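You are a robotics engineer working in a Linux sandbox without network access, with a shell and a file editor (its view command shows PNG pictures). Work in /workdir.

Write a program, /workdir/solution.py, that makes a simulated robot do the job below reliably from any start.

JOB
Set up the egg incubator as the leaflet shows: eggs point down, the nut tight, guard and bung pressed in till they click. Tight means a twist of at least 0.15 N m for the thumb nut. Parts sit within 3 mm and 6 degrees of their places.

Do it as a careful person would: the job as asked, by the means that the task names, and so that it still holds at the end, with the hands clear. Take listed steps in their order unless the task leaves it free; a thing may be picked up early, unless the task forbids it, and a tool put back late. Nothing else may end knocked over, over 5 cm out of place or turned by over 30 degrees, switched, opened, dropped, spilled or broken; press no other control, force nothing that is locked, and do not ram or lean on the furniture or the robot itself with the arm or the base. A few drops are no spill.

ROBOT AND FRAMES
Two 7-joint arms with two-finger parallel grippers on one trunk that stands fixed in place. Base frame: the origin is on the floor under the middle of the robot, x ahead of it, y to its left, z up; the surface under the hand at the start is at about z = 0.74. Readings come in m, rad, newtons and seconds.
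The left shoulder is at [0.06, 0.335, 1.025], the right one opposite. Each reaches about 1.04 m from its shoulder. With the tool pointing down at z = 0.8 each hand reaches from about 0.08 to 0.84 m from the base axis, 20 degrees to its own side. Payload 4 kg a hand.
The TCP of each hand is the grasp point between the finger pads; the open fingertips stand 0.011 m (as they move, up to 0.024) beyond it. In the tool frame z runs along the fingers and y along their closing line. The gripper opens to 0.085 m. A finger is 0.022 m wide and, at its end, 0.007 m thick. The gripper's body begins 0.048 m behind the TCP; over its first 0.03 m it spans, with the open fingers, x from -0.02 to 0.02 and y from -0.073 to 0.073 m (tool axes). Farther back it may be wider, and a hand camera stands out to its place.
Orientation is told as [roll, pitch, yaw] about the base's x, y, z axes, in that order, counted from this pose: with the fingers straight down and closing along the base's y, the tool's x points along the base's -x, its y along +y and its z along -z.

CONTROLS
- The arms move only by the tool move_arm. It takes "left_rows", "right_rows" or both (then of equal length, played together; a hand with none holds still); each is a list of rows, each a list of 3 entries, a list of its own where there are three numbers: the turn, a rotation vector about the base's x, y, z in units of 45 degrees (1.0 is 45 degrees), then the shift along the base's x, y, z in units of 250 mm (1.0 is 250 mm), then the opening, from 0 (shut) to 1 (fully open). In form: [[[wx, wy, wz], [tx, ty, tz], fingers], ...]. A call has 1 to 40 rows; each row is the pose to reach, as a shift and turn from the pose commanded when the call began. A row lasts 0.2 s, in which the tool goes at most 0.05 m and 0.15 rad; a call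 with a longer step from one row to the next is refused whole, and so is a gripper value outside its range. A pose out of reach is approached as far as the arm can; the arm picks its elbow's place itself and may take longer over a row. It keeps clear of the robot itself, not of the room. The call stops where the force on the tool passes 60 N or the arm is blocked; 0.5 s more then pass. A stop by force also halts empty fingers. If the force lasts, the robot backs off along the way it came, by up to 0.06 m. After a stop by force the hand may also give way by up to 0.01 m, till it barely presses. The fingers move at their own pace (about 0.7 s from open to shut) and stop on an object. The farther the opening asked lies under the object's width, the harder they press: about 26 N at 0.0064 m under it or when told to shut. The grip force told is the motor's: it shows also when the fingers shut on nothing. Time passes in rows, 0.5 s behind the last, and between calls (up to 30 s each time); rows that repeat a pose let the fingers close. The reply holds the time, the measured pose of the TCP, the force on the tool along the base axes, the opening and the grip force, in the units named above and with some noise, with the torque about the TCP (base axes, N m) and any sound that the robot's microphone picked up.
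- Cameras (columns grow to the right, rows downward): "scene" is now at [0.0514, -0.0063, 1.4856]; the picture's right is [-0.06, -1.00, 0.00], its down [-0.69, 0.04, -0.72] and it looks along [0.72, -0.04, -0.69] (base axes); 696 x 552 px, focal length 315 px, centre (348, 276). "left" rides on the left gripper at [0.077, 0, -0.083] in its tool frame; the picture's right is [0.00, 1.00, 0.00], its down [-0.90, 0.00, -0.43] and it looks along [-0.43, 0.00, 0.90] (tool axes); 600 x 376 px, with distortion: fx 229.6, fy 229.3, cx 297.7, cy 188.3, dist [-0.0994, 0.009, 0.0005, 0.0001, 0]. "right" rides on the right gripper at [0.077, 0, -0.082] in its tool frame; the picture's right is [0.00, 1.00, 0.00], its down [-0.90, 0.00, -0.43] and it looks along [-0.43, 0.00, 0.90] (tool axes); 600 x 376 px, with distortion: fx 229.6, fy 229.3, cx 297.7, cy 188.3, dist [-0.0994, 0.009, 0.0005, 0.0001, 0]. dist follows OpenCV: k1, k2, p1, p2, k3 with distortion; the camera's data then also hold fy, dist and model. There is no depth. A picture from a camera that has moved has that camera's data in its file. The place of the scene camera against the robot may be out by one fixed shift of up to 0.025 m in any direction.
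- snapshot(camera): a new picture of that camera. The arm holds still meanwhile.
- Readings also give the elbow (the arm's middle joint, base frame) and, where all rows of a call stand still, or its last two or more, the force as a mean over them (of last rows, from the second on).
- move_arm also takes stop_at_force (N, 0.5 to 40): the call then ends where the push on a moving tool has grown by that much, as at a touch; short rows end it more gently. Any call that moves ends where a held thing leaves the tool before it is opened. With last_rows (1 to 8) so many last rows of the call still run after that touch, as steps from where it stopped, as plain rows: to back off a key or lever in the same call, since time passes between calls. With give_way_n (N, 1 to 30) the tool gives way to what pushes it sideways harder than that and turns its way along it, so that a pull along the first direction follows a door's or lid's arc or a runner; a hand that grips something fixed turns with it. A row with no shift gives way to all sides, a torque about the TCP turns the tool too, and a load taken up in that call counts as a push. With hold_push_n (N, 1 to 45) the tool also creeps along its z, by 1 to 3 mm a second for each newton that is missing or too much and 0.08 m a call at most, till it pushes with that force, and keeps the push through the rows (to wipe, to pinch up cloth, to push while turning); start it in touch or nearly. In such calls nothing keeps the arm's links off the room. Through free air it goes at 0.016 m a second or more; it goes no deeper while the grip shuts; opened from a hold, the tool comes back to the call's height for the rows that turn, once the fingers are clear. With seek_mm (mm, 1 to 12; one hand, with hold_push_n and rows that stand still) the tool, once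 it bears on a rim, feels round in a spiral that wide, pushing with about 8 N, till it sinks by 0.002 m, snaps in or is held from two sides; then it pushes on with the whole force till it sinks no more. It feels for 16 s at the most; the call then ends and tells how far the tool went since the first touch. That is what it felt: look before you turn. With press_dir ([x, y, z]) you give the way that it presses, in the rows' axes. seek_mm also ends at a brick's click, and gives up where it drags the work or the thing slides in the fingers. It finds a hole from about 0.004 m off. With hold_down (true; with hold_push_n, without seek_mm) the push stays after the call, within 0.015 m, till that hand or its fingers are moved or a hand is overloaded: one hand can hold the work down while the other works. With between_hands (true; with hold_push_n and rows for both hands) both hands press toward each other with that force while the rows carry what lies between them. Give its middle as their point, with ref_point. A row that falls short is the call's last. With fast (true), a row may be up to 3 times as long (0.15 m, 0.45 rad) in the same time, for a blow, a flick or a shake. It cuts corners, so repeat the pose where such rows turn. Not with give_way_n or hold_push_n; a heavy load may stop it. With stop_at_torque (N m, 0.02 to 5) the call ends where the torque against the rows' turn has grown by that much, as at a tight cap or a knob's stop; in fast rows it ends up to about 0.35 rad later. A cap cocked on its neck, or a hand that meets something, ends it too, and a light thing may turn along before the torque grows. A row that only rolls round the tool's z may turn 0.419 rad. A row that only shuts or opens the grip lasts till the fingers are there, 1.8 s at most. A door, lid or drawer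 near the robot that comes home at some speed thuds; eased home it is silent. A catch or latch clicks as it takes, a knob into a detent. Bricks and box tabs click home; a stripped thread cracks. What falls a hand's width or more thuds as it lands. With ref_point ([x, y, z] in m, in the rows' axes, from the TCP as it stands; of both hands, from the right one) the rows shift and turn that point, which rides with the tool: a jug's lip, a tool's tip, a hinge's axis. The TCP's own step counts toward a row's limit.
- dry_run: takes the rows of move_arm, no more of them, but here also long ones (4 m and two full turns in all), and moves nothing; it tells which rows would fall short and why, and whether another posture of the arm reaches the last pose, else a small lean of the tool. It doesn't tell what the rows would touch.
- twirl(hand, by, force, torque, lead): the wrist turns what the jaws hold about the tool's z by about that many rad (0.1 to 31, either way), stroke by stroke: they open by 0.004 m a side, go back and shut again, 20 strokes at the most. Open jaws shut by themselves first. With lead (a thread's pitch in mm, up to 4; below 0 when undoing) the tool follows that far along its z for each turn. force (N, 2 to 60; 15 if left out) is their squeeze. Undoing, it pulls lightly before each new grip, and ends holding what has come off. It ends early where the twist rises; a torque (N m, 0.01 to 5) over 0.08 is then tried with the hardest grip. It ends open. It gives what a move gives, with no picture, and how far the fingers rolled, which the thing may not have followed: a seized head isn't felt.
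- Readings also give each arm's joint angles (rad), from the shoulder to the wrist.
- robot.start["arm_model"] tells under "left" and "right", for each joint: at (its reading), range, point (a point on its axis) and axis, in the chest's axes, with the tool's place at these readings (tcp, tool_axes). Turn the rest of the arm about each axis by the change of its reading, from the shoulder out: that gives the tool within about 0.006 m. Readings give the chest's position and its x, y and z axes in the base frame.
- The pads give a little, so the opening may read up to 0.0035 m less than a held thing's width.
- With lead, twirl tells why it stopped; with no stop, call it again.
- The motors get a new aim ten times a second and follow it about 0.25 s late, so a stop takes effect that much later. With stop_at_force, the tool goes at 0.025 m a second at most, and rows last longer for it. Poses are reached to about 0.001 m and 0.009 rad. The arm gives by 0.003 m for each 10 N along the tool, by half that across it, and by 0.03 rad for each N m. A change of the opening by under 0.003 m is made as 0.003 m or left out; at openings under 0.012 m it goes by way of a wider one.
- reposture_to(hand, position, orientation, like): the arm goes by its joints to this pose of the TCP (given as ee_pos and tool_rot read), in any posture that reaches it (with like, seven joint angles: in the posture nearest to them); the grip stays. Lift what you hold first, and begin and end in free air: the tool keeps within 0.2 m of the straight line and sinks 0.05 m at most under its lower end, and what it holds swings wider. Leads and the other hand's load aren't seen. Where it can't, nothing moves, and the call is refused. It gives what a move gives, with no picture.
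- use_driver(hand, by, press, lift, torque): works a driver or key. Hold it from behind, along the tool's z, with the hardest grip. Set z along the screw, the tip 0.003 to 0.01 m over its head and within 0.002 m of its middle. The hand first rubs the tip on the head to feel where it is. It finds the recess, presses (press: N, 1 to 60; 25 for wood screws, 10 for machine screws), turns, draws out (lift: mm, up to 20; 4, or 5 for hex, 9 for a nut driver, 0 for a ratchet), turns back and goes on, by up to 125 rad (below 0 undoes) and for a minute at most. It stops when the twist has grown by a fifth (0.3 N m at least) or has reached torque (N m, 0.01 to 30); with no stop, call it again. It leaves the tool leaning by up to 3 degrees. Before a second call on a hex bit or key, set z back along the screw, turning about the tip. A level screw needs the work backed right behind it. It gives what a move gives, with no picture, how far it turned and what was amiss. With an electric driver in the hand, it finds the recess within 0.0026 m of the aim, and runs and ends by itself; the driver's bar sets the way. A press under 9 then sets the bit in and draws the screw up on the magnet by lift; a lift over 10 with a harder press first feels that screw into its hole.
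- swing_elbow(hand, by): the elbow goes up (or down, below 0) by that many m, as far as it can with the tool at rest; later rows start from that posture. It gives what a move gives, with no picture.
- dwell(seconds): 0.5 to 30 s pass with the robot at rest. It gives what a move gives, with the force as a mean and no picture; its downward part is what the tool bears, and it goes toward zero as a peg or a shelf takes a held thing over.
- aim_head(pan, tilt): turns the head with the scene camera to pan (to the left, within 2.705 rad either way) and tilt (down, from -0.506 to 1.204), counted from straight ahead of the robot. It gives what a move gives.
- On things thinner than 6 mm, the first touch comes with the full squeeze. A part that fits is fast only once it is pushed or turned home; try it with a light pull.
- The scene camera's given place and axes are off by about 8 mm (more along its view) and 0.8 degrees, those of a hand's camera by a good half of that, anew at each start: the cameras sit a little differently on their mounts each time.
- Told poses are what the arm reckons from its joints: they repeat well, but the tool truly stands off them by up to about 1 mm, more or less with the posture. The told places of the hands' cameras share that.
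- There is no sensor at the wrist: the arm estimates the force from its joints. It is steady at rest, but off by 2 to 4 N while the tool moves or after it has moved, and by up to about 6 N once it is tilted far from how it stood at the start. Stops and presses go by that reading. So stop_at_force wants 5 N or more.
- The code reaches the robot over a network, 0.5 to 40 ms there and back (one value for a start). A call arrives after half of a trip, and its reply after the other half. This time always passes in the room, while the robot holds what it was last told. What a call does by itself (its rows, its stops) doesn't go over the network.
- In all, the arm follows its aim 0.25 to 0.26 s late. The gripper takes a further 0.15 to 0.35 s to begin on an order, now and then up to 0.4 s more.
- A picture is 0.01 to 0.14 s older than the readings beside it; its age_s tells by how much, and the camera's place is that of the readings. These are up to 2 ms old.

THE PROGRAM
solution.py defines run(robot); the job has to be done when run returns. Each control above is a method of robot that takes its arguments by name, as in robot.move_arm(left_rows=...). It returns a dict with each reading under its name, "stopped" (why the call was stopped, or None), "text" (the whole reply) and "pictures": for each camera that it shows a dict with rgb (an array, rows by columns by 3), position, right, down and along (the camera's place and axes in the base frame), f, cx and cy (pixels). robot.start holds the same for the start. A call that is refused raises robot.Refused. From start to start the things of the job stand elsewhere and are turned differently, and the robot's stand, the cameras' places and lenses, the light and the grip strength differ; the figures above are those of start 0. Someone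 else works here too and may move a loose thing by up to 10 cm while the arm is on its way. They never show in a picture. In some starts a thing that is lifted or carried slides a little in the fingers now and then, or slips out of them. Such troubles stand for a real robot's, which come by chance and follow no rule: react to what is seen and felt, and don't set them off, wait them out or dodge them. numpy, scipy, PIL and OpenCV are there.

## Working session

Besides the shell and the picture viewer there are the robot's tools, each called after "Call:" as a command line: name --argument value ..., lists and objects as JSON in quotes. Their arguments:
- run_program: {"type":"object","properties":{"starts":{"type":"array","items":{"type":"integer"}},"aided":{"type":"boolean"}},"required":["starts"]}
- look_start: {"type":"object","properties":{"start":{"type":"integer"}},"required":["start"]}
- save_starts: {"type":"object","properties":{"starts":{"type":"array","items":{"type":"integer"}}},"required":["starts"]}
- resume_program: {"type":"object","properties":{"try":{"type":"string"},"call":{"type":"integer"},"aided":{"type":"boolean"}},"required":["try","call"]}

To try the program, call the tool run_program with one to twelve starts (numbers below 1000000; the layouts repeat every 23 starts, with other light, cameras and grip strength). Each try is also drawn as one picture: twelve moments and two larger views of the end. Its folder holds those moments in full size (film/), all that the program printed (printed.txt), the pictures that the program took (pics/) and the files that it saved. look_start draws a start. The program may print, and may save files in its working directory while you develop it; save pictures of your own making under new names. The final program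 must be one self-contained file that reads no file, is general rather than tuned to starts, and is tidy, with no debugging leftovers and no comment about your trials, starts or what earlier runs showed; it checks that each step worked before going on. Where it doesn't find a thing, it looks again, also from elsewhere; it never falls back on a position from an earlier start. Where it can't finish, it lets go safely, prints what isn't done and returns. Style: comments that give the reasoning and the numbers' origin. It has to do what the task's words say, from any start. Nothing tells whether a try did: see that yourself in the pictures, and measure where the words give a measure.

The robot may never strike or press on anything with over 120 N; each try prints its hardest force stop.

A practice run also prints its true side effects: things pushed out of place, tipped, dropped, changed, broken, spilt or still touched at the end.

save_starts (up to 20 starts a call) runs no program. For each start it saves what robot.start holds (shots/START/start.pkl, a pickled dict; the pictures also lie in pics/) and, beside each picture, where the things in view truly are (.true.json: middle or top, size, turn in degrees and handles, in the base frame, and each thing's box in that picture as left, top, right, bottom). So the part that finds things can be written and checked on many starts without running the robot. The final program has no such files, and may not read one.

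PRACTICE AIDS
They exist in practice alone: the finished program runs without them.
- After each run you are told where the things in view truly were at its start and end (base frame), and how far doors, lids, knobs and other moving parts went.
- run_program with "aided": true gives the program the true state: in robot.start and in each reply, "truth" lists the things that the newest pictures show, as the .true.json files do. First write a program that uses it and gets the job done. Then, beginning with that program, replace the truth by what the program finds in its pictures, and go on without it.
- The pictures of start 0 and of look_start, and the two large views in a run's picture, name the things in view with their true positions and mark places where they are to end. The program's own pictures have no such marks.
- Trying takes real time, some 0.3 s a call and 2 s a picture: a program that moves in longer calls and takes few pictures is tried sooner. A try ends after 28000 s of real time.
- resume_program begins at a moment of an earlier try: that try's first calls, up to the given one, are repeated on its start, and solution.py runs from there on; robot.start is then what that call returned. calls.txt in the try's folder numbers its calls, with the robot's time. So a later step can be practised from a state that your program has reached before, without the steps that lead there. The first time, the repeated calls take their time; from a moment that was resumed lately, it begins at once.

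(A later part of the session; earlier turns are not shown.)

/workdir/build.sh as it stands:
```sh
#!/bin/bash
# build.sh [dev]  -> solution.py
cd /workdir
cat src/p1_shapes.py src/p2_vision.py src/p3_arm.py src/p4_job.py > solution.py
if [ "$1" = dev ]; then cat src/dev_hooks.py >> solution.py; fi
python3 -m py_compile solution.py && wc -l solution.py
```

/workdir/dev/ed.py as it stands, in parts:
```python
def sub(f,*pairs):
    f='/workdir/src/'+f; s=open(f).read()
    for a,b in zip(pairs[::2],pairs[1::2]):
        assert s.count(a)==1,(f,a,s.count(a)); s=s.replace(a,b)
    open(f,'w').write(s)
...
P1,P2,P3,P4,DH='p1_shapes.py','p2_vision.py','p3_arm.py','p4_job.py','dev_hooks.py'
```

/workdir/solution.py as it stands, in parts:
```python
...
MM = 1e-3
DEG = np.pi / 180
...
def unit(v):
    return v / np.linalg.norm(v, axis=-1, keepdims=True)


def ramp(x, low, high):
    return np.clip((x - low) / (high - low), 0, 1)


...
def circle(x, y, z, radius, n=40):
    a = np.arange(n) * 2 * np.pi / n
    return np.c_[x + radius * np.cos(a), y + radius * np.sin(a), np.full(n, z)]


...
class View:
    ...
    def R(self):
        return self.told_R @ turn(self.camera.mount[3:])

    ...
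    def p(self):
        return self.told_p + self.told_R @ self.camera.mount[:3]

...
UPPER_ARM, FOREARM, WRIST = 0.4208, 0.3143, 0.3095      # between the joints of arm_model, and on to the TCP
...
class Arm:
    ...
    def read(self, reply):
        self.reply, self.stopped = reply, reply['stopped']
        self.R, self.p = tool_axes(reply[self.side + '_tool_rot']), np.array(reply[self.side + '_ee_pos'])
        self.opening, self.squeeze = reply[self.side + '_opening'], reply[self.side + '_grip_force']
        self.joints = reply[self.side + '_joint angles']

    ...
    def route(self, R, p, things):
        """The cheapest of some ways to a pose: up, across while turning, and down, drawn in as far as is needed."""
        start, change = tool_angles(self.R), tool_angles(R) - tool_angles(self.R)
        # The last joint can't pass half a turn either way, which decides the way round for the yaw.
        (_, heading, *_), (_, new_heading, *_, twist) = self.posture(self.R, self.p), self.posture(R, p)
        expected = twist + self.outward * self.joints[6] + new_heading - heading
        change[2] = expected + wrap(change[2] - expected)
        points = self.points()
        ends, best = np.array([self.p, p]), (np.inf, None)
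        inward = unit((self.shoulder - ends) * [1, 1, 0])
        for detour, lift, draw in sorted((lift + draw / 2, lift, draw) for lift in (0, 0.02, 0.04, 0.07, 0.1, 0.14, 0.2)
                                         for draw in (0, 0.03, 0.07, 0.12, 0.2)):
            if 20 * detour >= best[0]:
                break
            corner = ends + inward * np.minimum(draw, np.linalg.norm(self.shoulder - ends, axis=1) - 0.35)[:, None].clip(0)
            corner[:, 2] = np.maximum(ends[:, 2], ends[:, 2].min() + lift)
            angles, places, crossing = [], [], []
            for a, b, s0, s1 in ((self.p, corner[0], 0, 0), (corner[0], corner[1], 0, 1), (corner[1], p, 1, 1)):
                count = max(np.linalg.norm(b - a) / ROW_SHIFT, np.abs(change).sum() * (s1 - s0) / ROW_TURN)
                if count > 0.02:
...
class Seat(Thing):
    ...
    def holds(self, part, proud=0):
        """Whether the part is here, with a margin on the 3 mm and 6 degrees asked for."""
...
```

```bash
cd /workdir && cp -r src src_019 && awk 'length>120{print FILENAME": "FNR": "$0}' src/p*.py && cat dev/ed.py && cat src/dev_hooks.py | head -150
```

```text
src/p3_arm.py: 101:         rise = np.arcsin(wrist[..., 2] / span) + np.arctan2(FOREARM * np.sin(elbow), UPPER_ARM + FOREARM * np.cos(elbow))
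src/p3_arm.py: 193:             corner = ends + inward * np.minimum(draw, np.linalg.norm(self.shoulder - ends, axis=1) - 0.35)[:, None].clip(0)
src/p3_arm.py: 211:                     + 8 * ramp(low, 80 * MM, 50 * MM) + 10 * ramp(span, 0.715, 0.74).max() ** 2 + 50 * (span > 0.735).sum()
src/p3_arm.py: 336:         self.R, self.p, self.width, self.centre = holds.R[way, spin], holds.p[way, spin], holds.width[way], holds.centre[way]
src/p4_job.py: 371:         for k, aside in enumerate(np.vstack([np.zeros((2, 3)), circle(0, 0, 0, stride, 6), circle(0, 0, 0, 2 * stride, 10)])):
def sub(f,*pairs):
    f='/workdir/src/'+f; s=open(f).read()
    for a,b in zip(pairs[::2],pairs[1::2]):
        assert s.count(a)==1,(f,a,s.count(a)); s=s.replace(a,b)
    open(f,'w').write(s)
def between(f,a,b,new):
    f='/workdir/src/'+f; s=open(f).read(); i=s.index(a); j=s.index(b,i); open(f,'w').write(s[:i]+new+s[j:])
P1,P2,P3,P4,DH='p1_shapes.py','p2_vision.py','p3_arm.py','p4_job.py','dev_hooks.py'


# ======================= development hooks (never in the final file) =======================
import pickle, time, traceback, base64, zlib
RESUME = None
ONLY = None
FAULT = None
_NAME={'incubator base':'base','water pot':'pot','egg plate':'plate','hatching egg':'egg','incubator cover':'cover','thermometer':'thermometer','pot guard':'guard','thumb nut':'nut','filler bung':'bung','egg stand':'stand','thermometer block':'block','leaflet':'leaflet'}
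_H={'base':32,'pot':18,'plate':17,'egg':27.7,'cover':44,'thermometer':23.5,'guard':12.5,'nut':11,'bung':10,'stand':15,'block':15,'leaflet':0}
class D: drop=None; last=[]; rng=np.random.default_rng(); n=0; t=0; truth=[]; all={}; views=[]; job=None; f=None; t0=time.time()
def log(*a):
    if D.f is None: D.f=open('log.txt','a')
    D.f.write(f'{D.n:4d} {D.t:6.1f} '+' '.join(str(x) for x in a)+'\n'); D.f.flush()
def f1(v,k=1e3,d=1): return '('+','.join(f'{x*k:.{d}f}' for x in v)+')'
def cmp(t,T=None):
    if t is None: return 'None'
    c=[x for x in (D.truth if T is None else T) if _NAME.get(x['name'])==t.kind]; b=t.at(0,0,_H[t.kind])
    s=f'{t.kind}:{t.score:.2f}{f1(t.p)} t{t.tilt/DEG:.1f}'
    if not c: return s
    x=min(c,key=lambda x:np.linalg.norm(x['centre']-b))
    s+=f" err{f1(b-x['centre'],d=1)} T{x['tilt']}"
    if t.kind in('base','plate','cover','stand'): s+=f" dy{wrap(t.yaw-x['yaw']*DEG)/DEG:.1f}"
    return s
def dump(t): return None if t is None else (t.kind,t.R.copy(),t.p.copy(),t.score)
class Spy:
    def __init__(s,r): s.r=r; s.start=r.start; s.Refused=r.Refused
    def __getattr__(s,name):
        def call(**kw):
            lose=False
            if name=='move_arm' and D.drop is not None and D.job.busy.load is not None and D.job.busy.side+'_rows' in kw:
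                key=D.job.busy.side+'_rows'; rows=kw[key]
                if 'stop_at_force' in kw: D.drop=None
                elif D.drop<len(rows):
                    rows=(rows+[rows[-1]]*4)[:D.drop+4]
                    kw[key]=[[a,b,c if i<D.drop else min(1,c+0.2)] for i,(a,b,c) in enumerate(rows)]; lose=True; D.drop=None; log('FAULT drop',D.job.busy.load.kind)
                else: D.drop-=len(rows)
            try: rep=getattr(s.r,name)(**kw)
            except s.r.Refused as e: log('REFUSED',name,e); D.n+=1; raise
            D.n+=1; D.t=rep.get('t',D.t)
            if lose: rep=dict(rep,stopped='left the tool (dev)')
            if rep.get('truth') is not None and name=='snapshot':
                D.truth=rep['truth']
                for x in D.truth: D.all[tuple(x['centre'])]=x
            if name!='snapshot':
                h=kw.get('hand') or ('left' if 'left_rows' in kw else 'right')
                snd=[l for l in rep['text'].split('\n') if not l.startswith(('left_','right_','chest','head','t:','left joints','right joints','stopped'))]
                o={k:v for k,v in kw.items() if 'rows' not in k and k!='hand'}
                log('   .',name[:5],h[0],len(kw.get(h+'_rows',[])),o or '',f1(rep[h+'_ee_pos']),f1(rep[h+'_tool_rot'],1/DEG),'F',f1(rep[h+'_force'],1),'op',round(rep[h+'_opening']*1e3,1),rep[h+'_grip_force'],
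                    'q',f1(rep[h+'_joint angles'],1) if len(kw.get(h+'_rows',[]))>7 and 'stop_at_force' not in kw else '', ('M'+f1(rep[h+'_moment'],1,2)) if name=='twirl' else '',(rep['stopped'] or '')[:110],snd or '')
            return rep
        return call
def wrapm(cls,name,after):
    old=getattr(cls,name)
    def new(self,*a,**k):
        r=old(self,*a,**k); after(self,r,*a,**k); return r
    setattr(cls,name,new)
def _look(arm,v):
    v.n=D.n
    D.views.append(dict(n=D.n,side=arm.side,R=arm.R,p=arm.p,opening=arm.opening,held=dump(v.held),cam=arm.camera.__dict__,things=[dump(t) for t in D.job.things],truth=D.truth))
    log('look',arm.side)
wrapm(Arm,'look',_look)
_ref=Job.refitted
def refitted(self,thing,views,freedom=None):
    r=_ref(self,thing,views,freedom)
    log('refit',[v.n for v in views],cmp(r) if r else 'LOST '+cmp(thing)+f' rate {rate(thing.copy(),views,[t for t in self.things if t is not thing]):.2f}','moved',f1(r.middle-thing.middle) if r else ''); return r
Job.refitted=refitted
_lal=Job.look_at_load; _os=outline_shift
def outline_shift(v,a,b):
    D.slip=(_os(v,a,b),b); return D.slip[0]
def look_at_load(self,arm):
    a=arm.held; a0=arm.load; v=_lal(self,arm); b=D.slip[1]
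    log('load',cmp(a),f'px {D.slip[0]:.2f} slip',f1(b.middle-a.middle),f1(rotation_between(a.R,b.R)@arm.R,1/DEG),'illus',f1(arm.illusion[0]),f1(arm.illusion[1],1/DEG),'' if a0 is arm.load else 'APPLIED '+cmp(v.held)); return v
Job.look_at_load=look_at_load
_low=Job.lower
def lower(self,arm,R,p,seat):
    e=arm.p-p; er=rotation_between(R,arm.R); r=_low(self,arm,R,p,seat)
    log('lower',seat.kind,r,'before',f1(e),f1(er,1/DEG),'after',f1(arm.p-p),'F',f1(arm.reply[arm.side+'_force'],1),'stop' if arm.stopped else ''); return r
Job.lower=lower
wrapm(Job,'inspect',lambda s,r,p,st,v:log('inspect',cmp(p),'off seat',f1(p.middle-st.renewed().middle),'dyaw',round(wrap(p.yaw-st.renewed().yaw)/DEG,1)))
wrapm(Job,'look_closer',lambda s,r,h,v,l:log('CLOSER',cmp(h,list(D.all.values())),'->',cmp(s.things[-1]) if s.things[-1].kind==h.kind else None))
wrapm(Job,'calibrate',lambda s,r,arm:log('calib',arm.side,cmp(r[0]),f1(arm.camera.mount)))
def _all(s,*a): 
    for t in s.things: log('   thing',cmp(t,list(D.all.values())))
wrapm(Job,'survey',_all); wrapm(Job,'look_around',_all)
_rise=Arm.rise
def rise(self,by=HOVER):
    if FAULT and self.load is not None and D.last.count(D.step)<FAULT.get('repeat',1):
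        D.last.append(D.step)
        if D.rng.random()<FAULT['drop']: D.drop=int(D.rng.choice(FAULT.get('rows',[1,2,2,3,3,4,5,7,9,11,14,18,22])))
        elif self.load.kind=='egg' and D.rng.random()<FAULT['tilt']: D.tilt=True
    return _rise(self,by)
Arm.rise=rise
D.tilt=False
_tf=Job.tool_for
def tool_for(self,arm,goal,spin,above=0):
    if D.tilt is True: a=D.rng.uniform(0,7); D.tilt=np.array([np.cos(a),np.sin(a),0])*D.rng.uniform(3,10)*DEG; log('FAULT tilt',f1(D.tilt,1/DEG))
    if D.tilt is not False: goal=goal.copy(); goal.shift(np.cross(D.tilt,UP*9*MM),D.tilt)
    return _tf(self,arm,goal,spin,above)
Job.tool_for=tool_for
_lg=Job.let_go
def let_go(self,arm): D.tilt=False; D.drop=None; return _lg(self,arm)
Job.let_go=let_go
wrapm(Job,'draw_out',lambda s,r,p:log('DRAWN',cmp(p)))
_pm=plan_move
def plan_move(*a):
    t=time.process_time(); p=_pm(*a)
    if FAULT and a[1][0].kind in FAULT.get('draw',()) and ('draw',D.step) not in D.last:
        D.last.append(('draw',D.step)); a[1].sort(key=lambda t:-t.tilt); p=None
    if not p: log('PLAN none'); return p
    log('PLAN',p.thing.kind,f1(p.thing.p),p.arm.side,f'cost {p.cost:.1f} pitch {p.pitch/DEG:.0f} w {p.width*1e3:.0f} room {p.room*1e3:.0f}',type(p.goal).__name__,f1(p.goal.p),f't{p.goal.tilt/DEG:.0f}',f'{time.process_time()-t:.1f}s'); return p
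_print=print
def print(*a): log('PRINT',*a); _print(*a)
def _state(job,k):
    return dict(k=k,n=D.n,area=np.packbits(job.area),start={**D.start,**{k:v for a in job.arms for k,v in a.reply.items() if k.startswith(a.side)}},things=[dump(t) for t in job.things],built=[job.things.index(t) for t in job.built],arms=[dict(cam=dict(a.camera.__dict__),asked=a.asked,parked=a.parked) for a in job.arms])
def run(robot):
    spy=Spy(robot)
    if RESUME:
        spy.start={**pickle.loads(zlib.decompress(base64.b64decode(RESUME)))['start'],**robot.start}
    D.start={k:v for k,v in spy.start.items() if k not in('pictures','truth','text')}
    job=D.job=Job(spy); k0=0; states=[]
    if RESUME:
        st=pickle.loads(zlib.decompress(base64.b64decode(RESUME))); k0=st['k']; D.n=st['n']
        job.area=np.unpackbits(st['area'])[:REACH.size].reshape(REACH.shape)>0 if 'area' in st else REACH; job.things=[Thing(*t[:3]) for t in st['things']]; job.built=[job.things[i] for i in st['built']]
        for a,x in zip(job.arms,st['arms']): a.camera.__dict__.update(x['cam']); a.asked=x['asked']; a.parked=x['parked']
    steps=job.steps()
    try:
        for k,(name,step) in enumerate(steps):
            if k<k0 or (FAULT and k not in FAULT.get('steps',[k])): continue
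            if ONLY and k>=ONLY: break
            D.step=k; states.append(_state(job,k)); log('STEP',k,name,f'cpu {time.process_time():.0f} real {time.time()-D.t0:.0f}')
            try: step()
            except Trouble as e:
                print('Stopped:',e,'at',name)
                if not (FAULT and ('steps' in FAULT or name.startswith('egg'))): break
            finally: pickle.dump(dict(views=D.views,states=states),open('dev.pkl','wb'))
        else: print('done',f'sim {D.t:.0f} cpu {time.process_time():.0f} real {time.time()-D.t0:.0f}')
        states.append(_state(job,k+1)); job.finish()
    except Exception: print(traceback.format_exc())
    pickle.dump(dict(views=D.views,states=states),open('dev.pkl','wb'))
```

```bash
cd /workdir && python3 - <<'EOF'
exec(open('dev/ed.py').read())
sub(P3,
"""        rise = np.arcsin(wrist[..., 2] / span) + np.arctan2(FOREARM * np.sin(elbow), UPPER_ARM + FOREARM * np.cos(elbow))
""",
"""        rise = np.arcsin(wrist[..., 2] / span)
        rise = rise + np.arctan2(FOREARM * np.sin(elbow), UPPER_ARM + FOREARM * np.cos(elbow))
""",
"""        inward = unit((self.shoulder - ends) * [1, 1, 0])
        for detour""",
"""        inward = unit((self.shoulder - ends) * [1, 1, 0])
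        leeway = np.maximum(np.linalg.norm(self.shoulder - ends, axis=1) - 0.35, 0)
        for detour""",
"""            corner = ends + inward * np.minimum(draw, np.linalg.norm(self.shoulder - ends, axis=1) - 0.35)[:, None].clip(0)
""",
"""            corner = ends + inward * np.minimum(draw, leeway)[:, None]
""",
"""                    + 8 * ramp(low, 80 * MM, 50 * MM) + 10 * ramp(span, 0.715, 0.74).max() ** 2 + 50 * (span > 0.735).sum()
""",
"""                    + 8 * ramp(low, 80 * MM, 50 * MM)
                    + 10 * ramp(span, 0.715, 0.74).max() ** 2 + 50 * (span > 0.735).sum()
""",
"""        self.R, self.p, self.width, self.centre = holds.R[way, spin], holds.p[way, spin], holds.width[way], holds.centre[way]
        self.pitch = holds.pitch[way]
""",
"""        self.R, self.p = holds.R[way, spin], holds.p[way, spin]
        self.width, self.centre = holds.width[way], holds.centre[way]
""")
sub(P4,
"""        for k, aside in enumerate(np.vstack([np.zeros((2, 3)), circle(0, 0, 0, stride, 6), circle(0, 0, 0, 2 * stride, 10)])):
""",
"""        asides = np.vstack([np.zeros((2, 3)), circle(0, 0, 0, stride, 6), circle(0, 0, 0, 2 * stride, 10)])
        for k, aside in enumerate(asides):
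""")
sub(DH, "pitch {p.pitch/DEG:.0f} ", "")
EOF
grep -n "\.pitch" src/p*.py; ./build.sh; awk 'length>120' solution.py | wc -l; python3 -m pyflakes solution.py 2>&1 | head; grep -n -i -E "truth|debug|trial|start[0-9]|earlier|pickle|open\(" solution.py
```

```text
src/p3_arm.py:294:        self.centre, self.width, depth, roll, self.pitch, cost = map(np.array, zip(*ways))
src/p3_arm.py:295:        angles = np.stack(np.broadcast_arrays(roll[:, None], self.pitch[:, None], spins), -1)
src/p3_arm.py:386:            cost += 1.5 * ramp(holds.pitch, 5 * DEG, 30 * DEG)[:, None]     # the head would hide the stem
1869 solution.py
0
python3.13: No module named pyflakes
1454:        others, trials = [t for t in self.things if t is not thing], [thing.copy() for _ in range(3)]
1455:        rate(trials[0], views, others)
1456:        if trials[0].seen < 0.1:
1457:            return trials[0]        # nothing speaks against it
1459:        fit(trials[1], views, others, (6, 4, 2.5, 1.5), freedom)
1460:        fit(trials[2], views, others, (2.5, 1.5, 1.5), freedom)
1461:        best = max(trials[1:], key=lambda trial: trial.evidence)
1466:        trial = self.refitted(thing, views, freedom)
1467:        if trial:
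1468:            thing.R, thing.p, thing.score = trial.R, trial.p, trial.score
1469:        return trial is not None
1556:        others, held, trials = [t for t in self.things if t is not thing], view.held, []
1559:            trials.append(thing.copy())
1560:            trials[-1].shift(slid * down)
1561:            if fit(trials[-1], [view], others, (6, 4, 2.5, 1.5), freedom) > 0.75:
1564:        best = max(trials, key=lambda t: t.score - 0.05 * trials.index(t))
```

```bash
cd /workdir && sed -i -E 's/\btrials\b/poses/g; s/\btrial\b/pose/g' src/p4_job.py && grep -n -E "\bposes?\b" src/p4_job.py | head -40 && ./build.sh dev && tail -5 solution.py && grep -n "^FAULT\|^RESUME\|^ONLY" solution.py
```

```text
63:        self.failed = []        # tool poses with which a part could not be taken
187:        others, poses = [t for t in self.things if t is not thing], [thing.copy() for _ in range(3)]
188:        rate(poses[0], views, others)
189:        if poses[0].seen < 0.1:
190:            return poses[0]        # nothing speaks against it
192:        fit(poses[1], views, others, (6, 4, 2.5, 1.5), freedom)
193:        fit(poses[2], views, others, (2.5, 1.5, 1.5), freedom)
194:        best = max(poses[1:], key=lambda pose: pose.evidence)
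199:        pose = self.refitted(thing, views, freedom)
200:        if pose:
201:            thing.R, thing.p, thing.score = pose.R, pose.p, pose.score
202:        return pose is not None
289:        others, held, poses = [t for t in self.things if t is not thing], view.held, []
292:            poses.append(thing.copy())
293:            poses[-1].shift(slid * down)
294:            if fit(poses[-1], [view], others, (6, 4, 2.5, 1.5), freedom) > 0.75:
297:        best = max(poses, key=lambda t: t.score - 0.05 * poses.index(t))
316:        """The turn about its own axis with which the load goes most easily into the goal's pose, and that cost."""
495:        """The best arm and tool pose that has the middle of the fingertips at a point of the part."""
508:        """Brings a hand to hover over a point of a part; returns it with the pose to go down to."""
2008 solution.py
            finally: pickle.dump(dict(views=D.views,states=states),open('dev.pkl','wb'))
        else: print('done',f'sim {D.t:.0f} cpu {time.process_time():.0f} real {time.time()-D.t0:.0f}')
        states.append(_state(job,k+1)); job.finish()
    except Exception: print(traceback.format_exc())
    pickle.dump(dict(views=D.views,states=states),open('dev.pkl','wb'))
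1874:RESUME = None
1875:ONLY = None
1876:FAULT = None
```

Call:
run_program --starts '[100,101,102,103,104,105]' --aided false

```text
start 100: the program ran to its end; ended at 931 s after 425 calls; force stops 0; side effects: none; picture: runs/020_start100/film.png
truly, at the start (base frame, m): incubator base middle [0.478, -0.119, 0.772], turned -178.0 degrees; water pot middle [0.705, -0.029, 0.758], turned 35.0 degrees; egg plate middle [0.397, -0.396, 0.757], turned 132.0 degrees; hatching egg middle [0.711, -0.638, 0.76], turned 152.0 degrees; hatching egg middle [0.718, -0.133, 0.768], turned -50.0 degrees; hatching egg middle [0.645, -0.645, 0.768], turned 152.0 degrees; hatching egg middle [0.765, -0.567, 0.759], turned -147.0 degrees; hatching egg middle [0.676, -0.261, 0.768], turned 64.0 degrees; hatching egg middle [0.826, -0.48, 0.768], turned -70.0 degrees; incubator cover middle [0.654, 0.259, 0.784], turned -35.0 degrees; thermometer middle [0.601, -0.283, 0.755], turned 35.0 degrees; pot guard middle [0.742, 0.043, 0.752], turned 90.0 degrees; thumb nut middle [0.575, 0.029, 0.751], turned -116.0 degrees; filler bung middle [0.783, -0.267, 0.75], turned 39.0 degrees; egg stand middle [0.71, -0.425, 0.755], turned -90.0 degrees; thermometer block middle [0.64, -0.575, 0.755], turned -90.0 degrees
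truly, at the end (base frame, m): incubator base middle [0.421, -0.108, 0.772], turned -177.0 degrees; water pot middle [0.521, -0.102, 0.78], turned -22.0 degrees; egg plate middle [0.392, -0.11, 0.799], turned -176.0 degrees; hatching egg middle [0.39, -0.078, 0.798], turned -142.0 degrees; hatching egg middle [0.332, -0.146, 0.798], turned -136.0 degrees; hatching egg middle [0.328, -0.082, 0.798], turned -145.0 degrees; hatching egg middle [0.394, -0.142, 0.798], turned 74.0 degrees; hatching egg middle [0.452, -0.074, 0.798], turned 157.0 degrees; hatching egg middle [0.456, -0.138, 0.798], turned 53.0 degrees; incubator cover middle [0.421, -0.109, 0.826], turned -177.0 degrees; thermometer middle [0.327, -0.115, 0.839], turned -130.0 degrees; pot guard middle [0.522, -0.102, 0.804], turned 4.0 degrees; thumb nut middle [0.36, -0.112, 0.799], turned -142.0 degrees; filler bung middle [0.521, -0.103, 0.854], turned 149.0 degrees; thermometer block middle [0.64, -0.575, 0.755], turned -90.0 degrees
Setback: the egg is not where it was.
done sim 927 cpu 64 real 985

start 101: the program ran to its end; ended at 923 s after 454 calls; force stops 0; side effects: none; picture: runs/020_start101/film.png
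truly, at the start (base frame, m): incubator base middle [0.675, -0.109, 0.772], turned -169.0 degrees; water pot middle [0.456, 0.01, 0.758], turned 73.0 degrees; egg plate middle [0.508, -0.365, 0.757], turned 14.0 degrees; hatching egg middle [0.668, -0.309, 0.768], turned -168.0 degrees; hatching egg middle [0.792, -0.375, 0.78], turned -90.0 degrees; hatching egg middle [0.767, -0.509, 0.768], turned 100.0 degrees; hatching egg middle [0.81, -0.228, 0.759], turned 3.0 degrees; hatching egg middle [0.665, -0.593, 0.768], turned -74.0 degrees; hatching egg middle [0.761, -0.587, 0.768], turned 109.0 degrees; incubator cover middle [0.705, 0.257, 0.784], turned 173.0 degrees; thermometer middle [0.609, -0.519, 0.755], turned -117.0 degrees; pot guard middle [0.377, -0.02, 0.752], turned 112.0 degrees; thumb nut middle [0.593, 0.031, 0.751], turned -131.0 degrees; filler bung middle [0.533, 0.086, 0.75], turned 93.0 degrees; egg stand middle [0.76, -0.375, 0.755], turned -90.0 degrees; thermometer block middle [0.69, -0.525, 0.755], turned -90.0 degrees
truly, at the end (base frame, m): incubator base middle [0.675, -0.109, 0.772], turned -169.0 degrees; water pot middle [0.773, -0.09, 0.78], turned -19.0 degrees; egg plate middle [0.646, -0.115, 0.799], turned -169.0 degrees; hatching egg middle [0.579, -0.096, 0.798], turned 175.0 degrees; hatching egg middle [0.701, -0.072, 0.798], turned -79.0 degrees; hatching egg middle [0.591, -0.159, 0.798], turned -140.0 degrees; hatching egg middle [0.652, -0.147, 0.798], turned 137.0 degrees; hatching egg middle [0.64, -0.084, 0.798], turned 131.0 degrees; hatching egg middle [0.713, -0.135, 0.798], turned 149.0 degrees; incubator cover middle [0.675, -0.109, 0.826], turned -169.0 degrees; thermometer middle [0.582, -0.127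, 0.839], turned -136.0 degrees; pot guard middle [0.773, -0.09, 0.804], turned 3.0 degrees; thumb nut middle [0.615, -0.121, 0.799], turned -164.0 degrees; filler bung middle [0.773, -0.09, 0.854], turned -17.0 degrees
Setback: the egg slipped out of the fingers.
done sim 919 cpu 64 real 996

start 102: the program ran to its end; ended at 741 s after 337 calls; force stops 0; side effects: none; picture: runs/020_start102/film.png
truly, at the start (base frame, m): incubator base middle [0.509, -0.101, 0.772], turned 168.0 degrees; water pot middle [0.474, 0.064, 0.758], turned -134.0 degrees; egg plate middle [0.473, -0.562, 0.757], turned -99.0 degrees; hatching egg middle [0.549, -0.269, 0.768], turned -65.0 degrees; hatching egg middle [0.661, -0.299, 0.768], turned 29.0 degrees; hatching egg middle [0.45, -0.379, 0.768], turned -153.0 degrees; hatching egg middle [0.772, -0.328, 0.768], turned -151.0 degrees; hatching egg middle [0.746, -0.191, 0.768], turned -87.0 degrees; hatching egg middle [0.548, -0.356, 0.768], turned -14.0 degrees; incubator cover middle [0.591, 0.29, 0.784], turned 51.0 degrees; thermometer middle [0.874, -0.557, 0.755], turned -149.0 degrees; pot guard middle [0.59, 0.064, 0.752], turned -113.0 degrees; thumb nut middle [0.703, 0.017, 0.751], turned -132.0 degrees; filler bung middle [0.681, 0.105, 0.75], turned -170.0 degrees; egg stand middle [0.733, -0.442, 0.755], turned -90.0 degrees; thermometer block middle [0.64, -0.575, 0.755], turned -90.0 degrees
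truly, at the end (base frame, m): incubator base middle [0.509, -0.102, 0.772], turned 168.0 degrees; water pot middle [0.607, -0.123, 0.78], turned 138.0 degrees; egg plate middle [0.479, -0.096, 0.799], turned 168.0 degrees; hatching egg middle [0.486, -0.064, 0.798], turned 85.0 degrees; hatching egg middle [0.473, -0.127, 0.798], turned -132.0 degrees; hatching egg middle [0.425, -0.052, 0.798], turned 135.0 degrees; hatching egg middle [0.533, -0.14, 0.798], turned -88.0 degrees; hatching egg middle [0.412, -0.114, 0.798], turned 170.0 degrees; hatching egg middle [0.547, -0.077, 0.798], turned 78.0 degrees; incubator cover middle [0.509, -0.101, 0.826], turned 168.0 degrees; thermometer middle [0.416, -0.081, 0.839], turned -156.0 degrees; pot guard middle [0.607, -0.123, 0.804], turned -79.0 degrees; thumb nut middle [0.449, -0.089, 0.799], turned -67.0 degrees; filler bung middle [0.607, -0.123, 0.854], turned 90.0 degrees; thermometer block middle [0.64, -0.575, 0.755], turned -90.0 degrees
done sim 736 cpu 56 real 819

start 103: the program ran to its end; ended at 775 s after 376 calls; force stops 0; side effects: none; picture: runs/020_start103/film.png
truly, at the start (base frame, m): incubator base middle [0.51, -0.037, 0.772], turned 5.0 degrees; water pot middle [0.714, 0.081, 0.758], turned 5.0 degrees; egg plate middle [0.437, -0.272, 0.757], turned 54.0 degrees; hatching egg middle [0.71, -0.415, 0.768], turned -159.0 degrees; hatching egg middle [0.791, -0.295, 0.768], turned 56.0 degrees; hatching egg middle [0.808, -0.374, 0.768], turned -172.0 degrees; hatching egg middle [0.629, -0.201, 0.768], turned 33.0 degrees; hatching egg middle [0.704, -0.04, 0.768], turned -92.0 degrees; hatching egg middle [0.615, -0.322, 0.768], turned -104.0 degrees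; incubator cover middle [0.474, 0.409, 0.784], turned -113.0 degrees; thermometer middle [0.765, -0.104, 0.755], turned -50.0 degrees; pot guard middle [0.669, 0.164, 0.752], turned -104.0 degrees; thumb nut middle [0.518, 0.109, 0.751], turned -51.0 degrees; filler bung middle [0.775, 0.164, 0.75], turned -176.0 degrees; egg stand middle [0.71, -0.275, 0.755], turned -90.0 degrees
truly, at the end (base frame, m): incubator base middle [0.51, -0.037, 0.772], turned 5.0 degrees; water pot middle [0.411, -0.046, 0.78], turned -143.0 degrees; egg plate middle [0.541, -0.034, 0.799], turned 5.0 degrees; hatching egg middle [0.482, -0.072, 0.798], turned 165.0 degrees; hatching egg middle [0.599, 0.003, 0.798], turned 107.0 degrees; hatching egg middle [0.476, -0.008, 0.798], turned 166.0 degrees; hatching egg middle [0.605, -0.06, 0.798], turned 8.0 degrees; hatching egg middle [0.538, -0.003, 0.798], turned 4.0 degrees; hatching egg middle [0.543, -0.066, 0.798], turned -25.0 degrees; incubator cover middle [0.51, -0.037, 0.826], turned 5.0 degrees; thermometer middle [0.605, -0.028, 0.839], turned -145.0 degrees; pot guard middle [0.411, -0.046, 0.804], turned -9.0 degrees; thumb nut middle [0.571, -0.032, 0.799], turned 147.0 degrees; filler bung middle [0.411, -0.046, 0.854], turned 85.0 degrees; thermometer block middle [0.64, -0.425, 0.755], turned -90.0 degrees
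Setback: the plate is not where it was.
done sim 770 cpu 58 real 919

start 104: the program ran to its end; ended at 779 s after 376 calls; force stops 0; side effects: none; picture: runs/020_start104/film.png
truly, at the start (base frame, m): incubator base middle [0.586, -0.143, 0.772], turned -90.0 degrees; water pot middle [0.449, -0.095, 0.758], turned -106.0 degrees; egg plate middle [0.454, -0.483, 0.757], turned 13.0 degrees; hatching egg middle [0.765, -0.069, 0.768], turned -136.0 degrees; hatching egg middle [0.711, -0.559, 0.768], turned 42.0 degrees; hatching egg middle [0.814, -0.474, 0.768], turned 1.0 degrees; hatching egg middle [0.462, -0.322, 0.768], turned -180.0 degrees; hatching egg middle [0.623, -0.428, 0.768], turned -118.0 degrees; hatching egg middle [0.816, -0.541, 0.768], turned -44.0 degrees; incubator cover middle [0.69, 0.218, 0.784], turned -172.0 degrees; thermometer middle [0.602, -0.555, 0.755], turned -33.0 degrees; pot guard middle [0.744, -0.191, 0.752], turned -37.0 degrees; thumb nut middle [0.746, -0.263, 0.751], turned 72.0 degrees; filler bung middle [0.48, 0.041, 0.75], turned 149.0 degrees; egg stand middle [0.71, -0.425, 0.755], turned -90.0 degrees
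truly, at the end (base frame, m): incubator base middle [0.586, -0.143, 0.772], turned -90.0 degrees; water pot middle [0.586, -0.043, 0.78], turned 180.0 degrees; egg plate middle [0.586, -0.173, 0.799], turned -90.0 degrees; hatching egg middle [0.618, -0.111, 0.798], turned -75.0 degrees; hatching egg middle [0.554, -0.235, 0.798], turned -127.0 degrees; hatching egg middle [0.618, -0.235, 0.798], turned -30.0 degrees; hatching egg middle [0.554, -0.173, 0.798], turned -90.0 degrees; hatching egg middle [0.618, -0.173, 0.798], turned -103.0 degrees; hatching egg middle [0.554, -0.111, 0.798], turned -56.0 degrees; incubator cover middle [0.585, -0.144, 0.826], turned -90.0 degrees; thermometer middle [0.585, -0.239, 0.839], turned -166.0 degrees; pot guard middle [0.586, -0.043, 0.804], turned 38.0 degrees; thumb nut middle [0.586, -0.204, 0.799], turned 38.0 degrees; filler bung middle [0.585, -0.044, 0.854], turned 151.0 degrees; thermometer block middle [0.64, -0.575, 0.755], turned -90.0 degrees
done sim 774 cpu 55 real 821

start 105: the program ran to its end; ended at 1027 s after 522 calls; force stops 0; side effects: none; picture: runs/020_start105/film.png
truly, at the start (base frame, m): incubator base middle [0.508, -0.16, 0.772], turned 98.0 degrees; water pot middle [0.502, 0.038, 0.758], turned -26.0 degrees; egg plate middle [0.527, -0.432, 0.757], turned -83.0 degrees; hatching egg middle [0.734, -0.574, 0.768], turned -14.0 degrees; hatching egg middle [0.569, -0.58, 0.768], turned 109.0 degrees; hatching egg middle [0.803, -0.535, 0.768], turned 151.0 degrees; hatching egg middle [0.68, -0.289, 0.768], turned -95.0 degrees; hatching egg middle [0.81, -0.46, 0.768], turned 7.0 degrees; hatching egg middle [0.688, -0.228, 0.768], turned 179.0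 degrees; incubator cover middle [0.579, 0.271, 0.784], turned 4.0 degrees; thermometer middle [0.769, -0.184, 0.755], turned 101.0 degrees; pot guard middle [0.711, 0.094, 0.752], turned 53.0 degrees; thumb nut middle [0.657, -0.013, 0.751], turned -167.0 degrees; filler bung middle [0.586, 0.057, 0.75], turned -135.0 degrees; egg stand middle [0.71, -0.425, 0.755], turned -90.0 degrees; thermometer block middle [0.64, -0.575, 0.755], turned -90.0 degrees
truly, at the end (base frame, m): incubator base middle [0.508, -0.16, 0.772], turned 98.0 degrees; water pot middle [0.523, -0.259, 0.78], turned 162.0 degrees; egg plate middle [0.504, -0.131, 0.799], turned 98.0 degrees; hatching egg middle [0.463, -0.074, 0.798], turned 144.0 degrees; hatching egg middle [0.535, -0.126, 0.798], turned 117.0 degrees; hatching egg middle [0.481, -0.197, 0.798], turned -127.0 degrees; hatching egg middle [0.544, -0.187, 0.798], turned -86.0 degrees; hatching egg middle [0.526, -0.065, 0.798], turned 63.0 degrees; hatching egg middle [0.472, -0.135, 0.798], turned -73.0 degrees; incubator cover middle [0.56, 0.246, 0.784], turned 10.0 degrees; thermometer middle [0.769, -0.184, 0.755], turned 101.0 degrees; pot guard middle [0.523, -0.259, 0.804], turned -44.0 degrees; thumb nut middle [0.499, -0.1, 0.799], turned -134.0 degrees; filler bung middle [0.586, 0.057, 0.75], turned -135.0 degrees; thermometer block middle [0.64, -0.575, 0.755], turned -90.0 degrees
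Setback: the left arm refused to move (it found no way there; nothing moved).
Setback: the left arm refused to move (it found no way there; nothing moved).
Setback: the left arm refused to move (it found no way there; nothing moved).
Setback: the cover slipped out of the fingers.
Setback: the left arm refused to move (it found no way there; nothing moved).
Setback: the left arm refused to move (it found no way there; nothing moved).
Setback: the left arm refused to move (it found no way there; nothing moved).
Setback: the left arm refused to move (it found no way there; nothing moved).
Setback: the left arm refused to move (it found no way there; nothing moved).
Setback: the left arm refused to move (it found no way there; nothing moved).
Setback: the left arm refused to move (it found no way there; nothing moved).
Setback: the left arm refused to move (it found no way there; nothing moved).
Stopped: the left arm refused to move (it found no way there; nothing moved) at the cover
```

```bash
cd /workdir && n=$(grep -n "STEP 11" runs/020_start105/log.txt | cut -d: -f1) && tail -n +$n runs/020_start105/log.txt | cut -c1-260 | head -120
```

```text
 264  604.5 STEP 11 the cover cpu 44 real 655
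 264  604.5 PLAN cover (579.0,270.0,740.0) left cost 1.8 w 12 room 12 Seat (507.2,-160.0,781.7) t0 0.0s
 265  608.0    . move_ r 11  (299.8,-520.4,1030.0) (-0.1,-0.2,-60.4) F (0.5,-0.2,1.0) op 84.8 0.1 q (-0.7,0.0,-0.0,1.9,0.0,1.2,2.8)   
 266  612.7    . move_ l 19  (581.7,269.6,905.4) (0.1,-7.6,-176.2) F (1.7,-0.4,0.5) op 23.6 0.0 q (2.8,-0.8,2.4,1.3,0.5,1.3,-0.5)   
 267  612.7 look left
 267  612.7 refit [267] cover:0.71(578.8,270.4,740.0) t0.0 moved (-0.2,0.4,0.0)
 268  613.7    . move_ l 2  (580.1,271.5,891.8) (0.1,-7.5,-176.2) F (1.3,-1.3,-0.1) op 23.6 0.1 q    
 269  614.7    . move_ l 2  (581.2,270.0,881.6) (0.1,-7.5,-176.7) F (1.4,-1.9,0.5) op 23.6 0.0 q    
 270  617.4    . move_ l 11 {'stop_at_force': 10} (581.0,270.2,835.9) (-0.4,-7.5,-176.1) F (0.9,-1.1,0.9) op 23.6 0.1 q    
 271  617.4 look left
 271  617.4 refit [271] cover:0.62(578.8,270.0,740.0) t0.1 moved (0.1,-0.4,-0.0)
 271  617.4 refit [267, 271] cover:0.66(578.8,270.2,739.9) t0.0 moved (0.0,-0.2,-0.1)
 272  618.8    . move_ l 1  (581.0,270.3,835.9) (-0.3,-7.5,-176.1) F (0.7,-1.0,0.8) op 14.0 24.8 q    
 273  620.5    . move_ l 6  (581.4,270.8,906.1) (-0.3,-7.4,-176.1) F (0.5,-1.7,-1.3) op 14.0 25.6 q    
 274  624.3    . move_ l 19  (540.9,37.6,976.0) (-0.1,-7.6,-124.8) F (0.3,-1.7,-1.8) op 14.0 25.4 q (3.1,-1.1,1.6,1.2,1.0,1.7,-2.1)   ['left hand out of reach, approached as far as the arm can: row 11 (row 11: joint 1 at its end (1 is at the shoulder); short b
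 275  625.2    . swing l 0 {'by': 0.1} (540.7,38.3,976.1) (-0.1,-7.6,-124.4) F (0.6,-2.3,-1.8) op 14.0 25.3 q    ['left hand out of reach, approached as far as the arm can: row 1']
 276  626.2    . move_ l 7  (540.6,36.7,976.1) (-0.1,-7.6,-124.4) F (0.8,-2.3,-2.0) op 14.0 25.6 q    ['left hand out of reach, approached as far as the arm can: row 1 (row 1: joint 1 at its end (1 is at the shoulder); short by 0.033 m and 0.122 rad)']
 277  627.8    . move_ l 5  (419.9,112.4,1039.9) (-0.1,-7.6,-124.2) F (0.6,-0.8,-2.7) op 14.0 24.8 q    
 277  627.8 REFUSED reposture_to it found no way there; nothing moved
 278  627.8 PRINT Setback: the left arm refused to move (it found no way there; nothing moved).
 279  628.7    . move_ l 2  (420.3,112.2,1039.8) (-0.1,-7.6,-124.2) F (0.6,-0.8,-2.8) op 14.0 25.6 q    
 280  631.6    . move_ l 11  (580.9,270.4,906.0) (-0.3,-7.6,-175.9) F (1.5,-3.0,-1.8) op 14.0 25.5 q (2.7,-1.2,1.5,1.3,1.2,1.8,-0.9)   
 281  631.6 look left
 281  631.6 load cover:0.00(578.5,270.3,810.0) t0.1 px 1.14 slip (-0.1,0.2,0.1) (0.2,0.3,-0.4) illus (0.0,0.1,-0.1) (-0.0,-0.1,-0.1) APPLIED cover:0.00(578.7,270.6,810.2) t0.3
 282  635.9    . move_ l 18 {'stop_at_force': 7} (580.9,270.0,842.0) (-0.3,-7.6,-176.4) F (2.6,-1.1,-1.9) op 14.0 25.3 q    
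 283  638.8    . move_ l 9 {'stop_at_force': 5} (581.3,270.5,836.2) (0.0,-7.5,-176.4) F (2.4,-1.6,-0.4) op 14.0 25.4 q   stopped in row 9 (left hand): the force on the tool changed by as much as was asked; the commanded pose now li 
 284  640.1    . move_ l 1  (581.4,270.5,836.3) (0.0,-7.5,-176.4) F (2.2,-2.0,1.7) op 18.7 0.2 q    
 285  641.8    . move_ l 6  (581.9,270.2,906.3) (0.0,-7.5,-176.4) F (1.1,-0.6,0.5) op 18.7 0.1 q    
 286  646.9    . move_ l 22  (418.4,110.1,940.0) (0.0,-0.1,37.8) F (2.0,-1.0,1.6) op 85.1 0.0 q (2.9,-1.1,1.4,1.8,1.1,1.7,0.9)   
 287  646.9 look left
 288  650.8    . move_ l 16  (419.4,111.2,939.5) (0.2,0.1,147.8) F (0.3,-2.5,0.1) op 85.1 0.1 q (2.8,-0.8,1.7,1.8,0.8,1.3,-0.8)   
 289  650.8 look left
 289  650.8 refit [287, 289] base:0.88(507.2,-160.0,739.7) t0.0 moved (0.0,0.0,0.0)
 289  650.8    thing base:0.88(507.2,-160.0,739.7) t0.0
 289  650.8    thing leaflet:0.00(837.0,-100.0,740.0) t24.0
 289  650.8    thing stand:0.00(709.1,-425.1,740.0) t0.0
 289  650.8    thing bung:0.77(586.1,56.9,740.0) t0.0
 289  650.8    thing block:0.00(639.6,-575.4,740.0) t0.0
 289  650.8    thing thermometer:0.62(746.9,-186.7,754.5) t90.0
 289  650.8    thing pot:0.66(521.8,-259.4,761.5) t0.0
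 289  650.8    thing guard:0.90(521.8,-259.4,791.5) t0.0
 289  650.8    thing plate:0.71(503.2,-130.6,782.8) t0.0
 289  650.8    thing nut:0.90(498.7,-99.8,786.9) t0.0
 289  650.8    thing egg:0.91(534.9,-126.4,770.7) t0.0
 289  650.8    thing egg:0.82(472.0,-136.0,770.6) t0.0
 289  650.8    thing egg:0.92(544.1,-188.2,770.3) t0.0
 289  650.8    thing egg:0.95(462.4,-74.4,770.7) t0.0
 289  650.8    thing egg:0.93(526.1,-64.9,770.8) t0.0
 289  650.8    thing egg:0.92(481.2,-198.1,770.7) t0.0
 289  650.8    thing cover:0.76(578.8,270.2,739.9) t0.0
 289  650.8 PLAN cover (578.8,270.2,739.9) left cost 1.5 w 12 room 12 Seat (507.2,-160.0,781.7) t0 0.0s
 290  652.8    . move_ l 7  (580.5,270.7,905.8) (-0.3,-7.5,-176.5) F (0.8,-1.8,3.1) op 24.5 0.0 q    
 291  652.8 look left
 291  652.8 refit [291] cover:0.72(579.1,270.5,739.9) t0.0 moved (0.2,0.3,0.0)
 292  653.8    . move_ l 2  (581.3,270.2,891.8) (-0.2,-7.6,-176.5) F (1.3,-1.4,2.0) op 24.5 0.0 q    
 293  654.8    . move_ l 2  (580.3,269.9,881.8) (0.3,-7.6,-176.6) F (1.1,-1.5,1.2) op 24.5 0.1 q    
 294  657.5    . move_ l 11 {'stop_at_force': 10} (581.4,271.2,835.1) (-0.1,-7.1,-176.5) F (1.3,-0.7,0.5) op 24.5 0.0 q    
 295  657.5 look left
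 295  657.5 refit [295] cover:0.60(579.6,270.2,740.0) t0.1 moved (0.5,-0.4,0.1)
 295  657.5 refit [291, 295] cover:0.64(579.3,270.3,739.9) t0.0 moved (0.2,-0.2,0.0)
 296  658.9    . move_ l 1  (581.5,271.0,835.5) (0.0,-7.1,-176.5) F (1.6,-1.1,1.0) op 14.0 27.0 q    
 297  660.6    . move_ l 6  (581.3,270.8,905.8) (-0.1,-7.1,-176.5) F (1.7,-0.9,-0.2) op 14.0 27.5 q    
 298  664.1    . move_ l 19  (541.2,36.7,975.6) (0.0,-7.3,-124.3) F (0.4,-1.4,-3.2) op 14.0 27.2 q (3.1,-1.1,1.6,1.2,1.0,1.6,-2.1)   ['left hand out of reach, approached as far as the arm can: row 11 (row 11: joint 1 at its end (1 is at the shoulder); short by
 299  665.0    . swing l 0 {'by': 0.1} (541.1,36.8,975.7) (0.0,-7.3,-124.3) F (0.5,-1.5,-3.4) op 14.0 27.3 q    ['left hand out of reach, approached as far as the arm can: row 1']
 300  665.9    . move_ l 7  (540.9,35.6,975.7) (0.0,-7.3,-123.8) F (0.1,-1.1,-3.8) op 14.0 27.1 q    ['left hand out of reach, approached as far as the arm can: row 1 (row 1: joint 1 at its end (1 is at the shoulder); short by 0.032 m and 0.122 rad)']
 301  667.5    . move_ l 5  (419.2,111.5,1040.1) (0.0,-7.3,-123.8) F (1.1,-1.6,-2.0) op 14.0 27.5 q    
 301  667.5 REFUSED reposture_to it found no way there; nothing moved
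 302  667.5 PRINT Setback: the left arm refused to move (it found no way there; nothing moved).
 303  668.4    . move_ l 2  (419.6,111.2,1040.1) (0.0,-7.3,-123.8) F (1.1,-1.6,-2.1) op 14.0 27.1 q    
 304  671.3    . move_ l 11  (581.6,271.3,905.2) (0.4,-7.1,-176.6) F (2.3,-2.2,-1.4) op 14.0 27.2 q (2.6,-1.2,1.5,1.3,1.2,1.8,-0.9)   
 305  671.3 look left
 305  671.3 load cover:0.00(579.4,270.5,809.6) t0.4 px 0.12 slip (0.0,-0.1,0.0) (-0.1,-0.0,-0.1) illus (0.3,0.1,-0.1) (-0.0,0.0,0.0) 
 306  675.3    . move_ l 17 {'stop_at_force': 7} (581.5,270.3,841.2) (-0.1,-7.0,-176.5) F (1.0,-1.0,-0.6) op 14.0 26.7 q    
 307  677.5    . move_ l 8 {'stop_at_force': 5} (581.9,270.1,835.6) (-0.1,-7.0,-176.6) F (0.7,-1.4,1.7) op 14.0 27.3 q    
 308  678.9    . move_ l 1  (582.0,270.2,834.6) (-0.1,-7.0,-176.6) F (0.1,-2.1,2.4) op 18.4 0.0 q    
 309  680.6    . move_ l 6  (581.2,270.3,905.0) (-0.1,-7.0,-176.6) F (1.6,-3.9,2.2) op 18.4 0.0 q    
 310  685.7    . move_ l 22  (417.7,109.1,939.6) (0.0,-0.5,37.6) F (-0.2,-2.3,1.8) op 84.8 0.1 q (2.9,-1.1,1.3,1.8,1.1,1.7,0.9)   
 311  685.7 look left
 312  689.6    . move_ l 16  (418.4,109.3,940.7) (0.2,0.4,147.9) F (2.4,-0.9,1.1) op 84.8 0.1 q (2.8,-0.8,1.7,1.8,0.8,1.3,-0.8)   
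 313  689.6 look left
 313  689.6 refit [311, 313] base:0.88(507.2,-160.0,739.7) t0.0 moved (0.0,0.0,0.0)
 313  689.6    thing base:0.88(507.2,-160.0,739.7) t0.0
 313  689.6    thing leaflet:0.00(837.0,-100.0,740.0) t24.0
 313  689.6    thing stand:0.00(709.1,-425.1,740.0) t0.0
 313  689.6    thing bung:0.80(586.1,56.9,740.0) t0.0
 313  689.6    thing block:0.00(639.6,-575.4,740.0) t0.0
 313  689.6    thing thermometer:0.63(746.9,-186.7,754.5) t90.0
 313  689.6    thing pot:0.66(521.8,-259.4,761.5) t0.0
 313  689.6    thing guard:0.90(521.8,-259.4,791.5) t0.0
 313  689.6    thing plate:0.71(503.2,-130.6,782.8) t0.0
 313  689.6    thing nut:0.90(498.7,-99.8,786.9) t0.0
 313  689.6    thing egg:0.91(534.9,-126.4,770.7) t0.0
 313  689.6    thing egg:0.82(472.0,-136.0,770.6) t0.0
 313  689.6    thing egg:0.92(544.1,-188.2,770.3) t0.0
 313  689.6    thing egg:0.95(462.4,-74.4,770.7) t0.0
 313  689.6    thing egg:0.93(526.1,-64.9,770.8) t0.0
 313  689.6    thing egg:0.92(481.2,-198.1,770.7) t0.0
 313  689.6    thing cover:0.74(579.3,270.3,739.9) t0.0
 313  689.6 PLAN cover (579.3,270.3,739.9) left cost 1.5 w 12 room 12 Seat (507.2,-160.0,781.7) t0 0.0s
 314  691.6    . move_ l 7  (581.2,271.2,905.3) (-0.1,-7.5,-176.6) F (0.6,-2.0,1.4) op 23.6 0.1 q    
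 315  691.6 look left
 315  691.6 refit [315] cover:0.69(579.7,270.1,739.9) t0.0 moved (0.4,-0.2,0.0)
 316  692.6    . move_ l 2  (581.6,270.1,891.8) (-0.1,-7.4,-176.8) F (0.2,-0.7,1.9) op 23.6 0.0 q    
 317  693.5    . move_ l 2  (582.1,269.6,881.5) (-0.1,-7.4,-176.8) F (0.3,-1.4,2.4) op 23.6 0.0 q    
 318  696.3    . move_ l 11 {'stop_at_force': 10} (581.7,269.9,835.8) (0.1,-7.9,-176.4) F (2.3,-1.9,1.0) op 23.6 0.0 q    
 319  696.3 look left
 319  696.3 refit [319] cover:0.60(580.0,269.9,740.0) t0.1 moved (0.3,-0.2,0.0)
 319  696.3 refit [315, 319] cover:0.64(579.9,270.0,739.9) t0.0 moved (0.2,-0.1,-0.1)
 320  697.7    . move_ l 1  (581.8,270.1,836.1) (0.1,-7.8,-176.5) F (2.1,-1.6,0.8) op 14.0 24.4 q    
 321  699.4    . move_ l 6  (581.3,269.9,905.8) (0.1,-7.8,-176.4) F (1.7,-0.6,-3.1) op 14.0 25.2 q    
 322  703.0    . move_ l 19  (540.7,32.9,975.3) (0.3,-8.0,-123.8) F (1.5,-1.4,-2.3) op 14.0 25.0 q (3.1,-1.1,1.6,1.2,1.0,1.6,-2.1)   ['left hand out of reach, approached as far as the arm can: row 11 (row 11: joint 1 at its end (1 is at the shoulder); short by
 323  703.9    . swing l 0 {'by': 0.1} (540.8,32.8,975.6) (0.4,-8.0,-123.8) F (2.0,-1.1,-2.6) op 14.0 24.6 q    ['left hand out of reach, approached as far as the arm can: row 1']
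 324  704.8    . move_ l 7  (540.7,32.8,975.3) (0.3,-8.0,-123.3) F (1.8,-0.8,-2.5) op 14.0 25.0 q    ['left hand out of reach, approached as far as the arm can: row 1 (row 1: joint 1 at its end (1 is at the shoulder); short by 0.032 m and 0.122 rad)']
 325  706.4    . move_ l 5  (418.6,109.6,1039.8) (0.3,-8.0,-123.3) F (1.0,-1.9,-1.2) op 14.0 24.5 q    
 325  706.4 REFUSED reposture_to it found no way there; nothing moved
 326  706.4 PRINT Setback: the left arm refused to move (it found no way there; nothing moved).
 327  707.3    . move_ l 2  (418.8,109.5,1039.8) (0.3,-8.0,-123.3) F (0.9,-1.7,-1.0) op 14.0 24.8 q    
 328  709.8    . move_ l 11  (580.9,270.5,926.3) (0.0,-7.8,-176.5) F (3.2,0.2,1.8) op 5.6 0.1 q (2.7,-1.3,1.4,1.3,1.2,1.9,-0.9)  stopped in row 9 (left hand): the held thing left the tool; the commanded pose is now the measured one ['heard: thud']
 328  709.8 PRINT Setback: the cover slipped out of the fingers.
 329  711.1    . move_ l 1  (581.0,270.6,926.3) (0.0,-7.8,-176.4) F (3.4,0.2,1.6) op 18.4 0.0 q    
```

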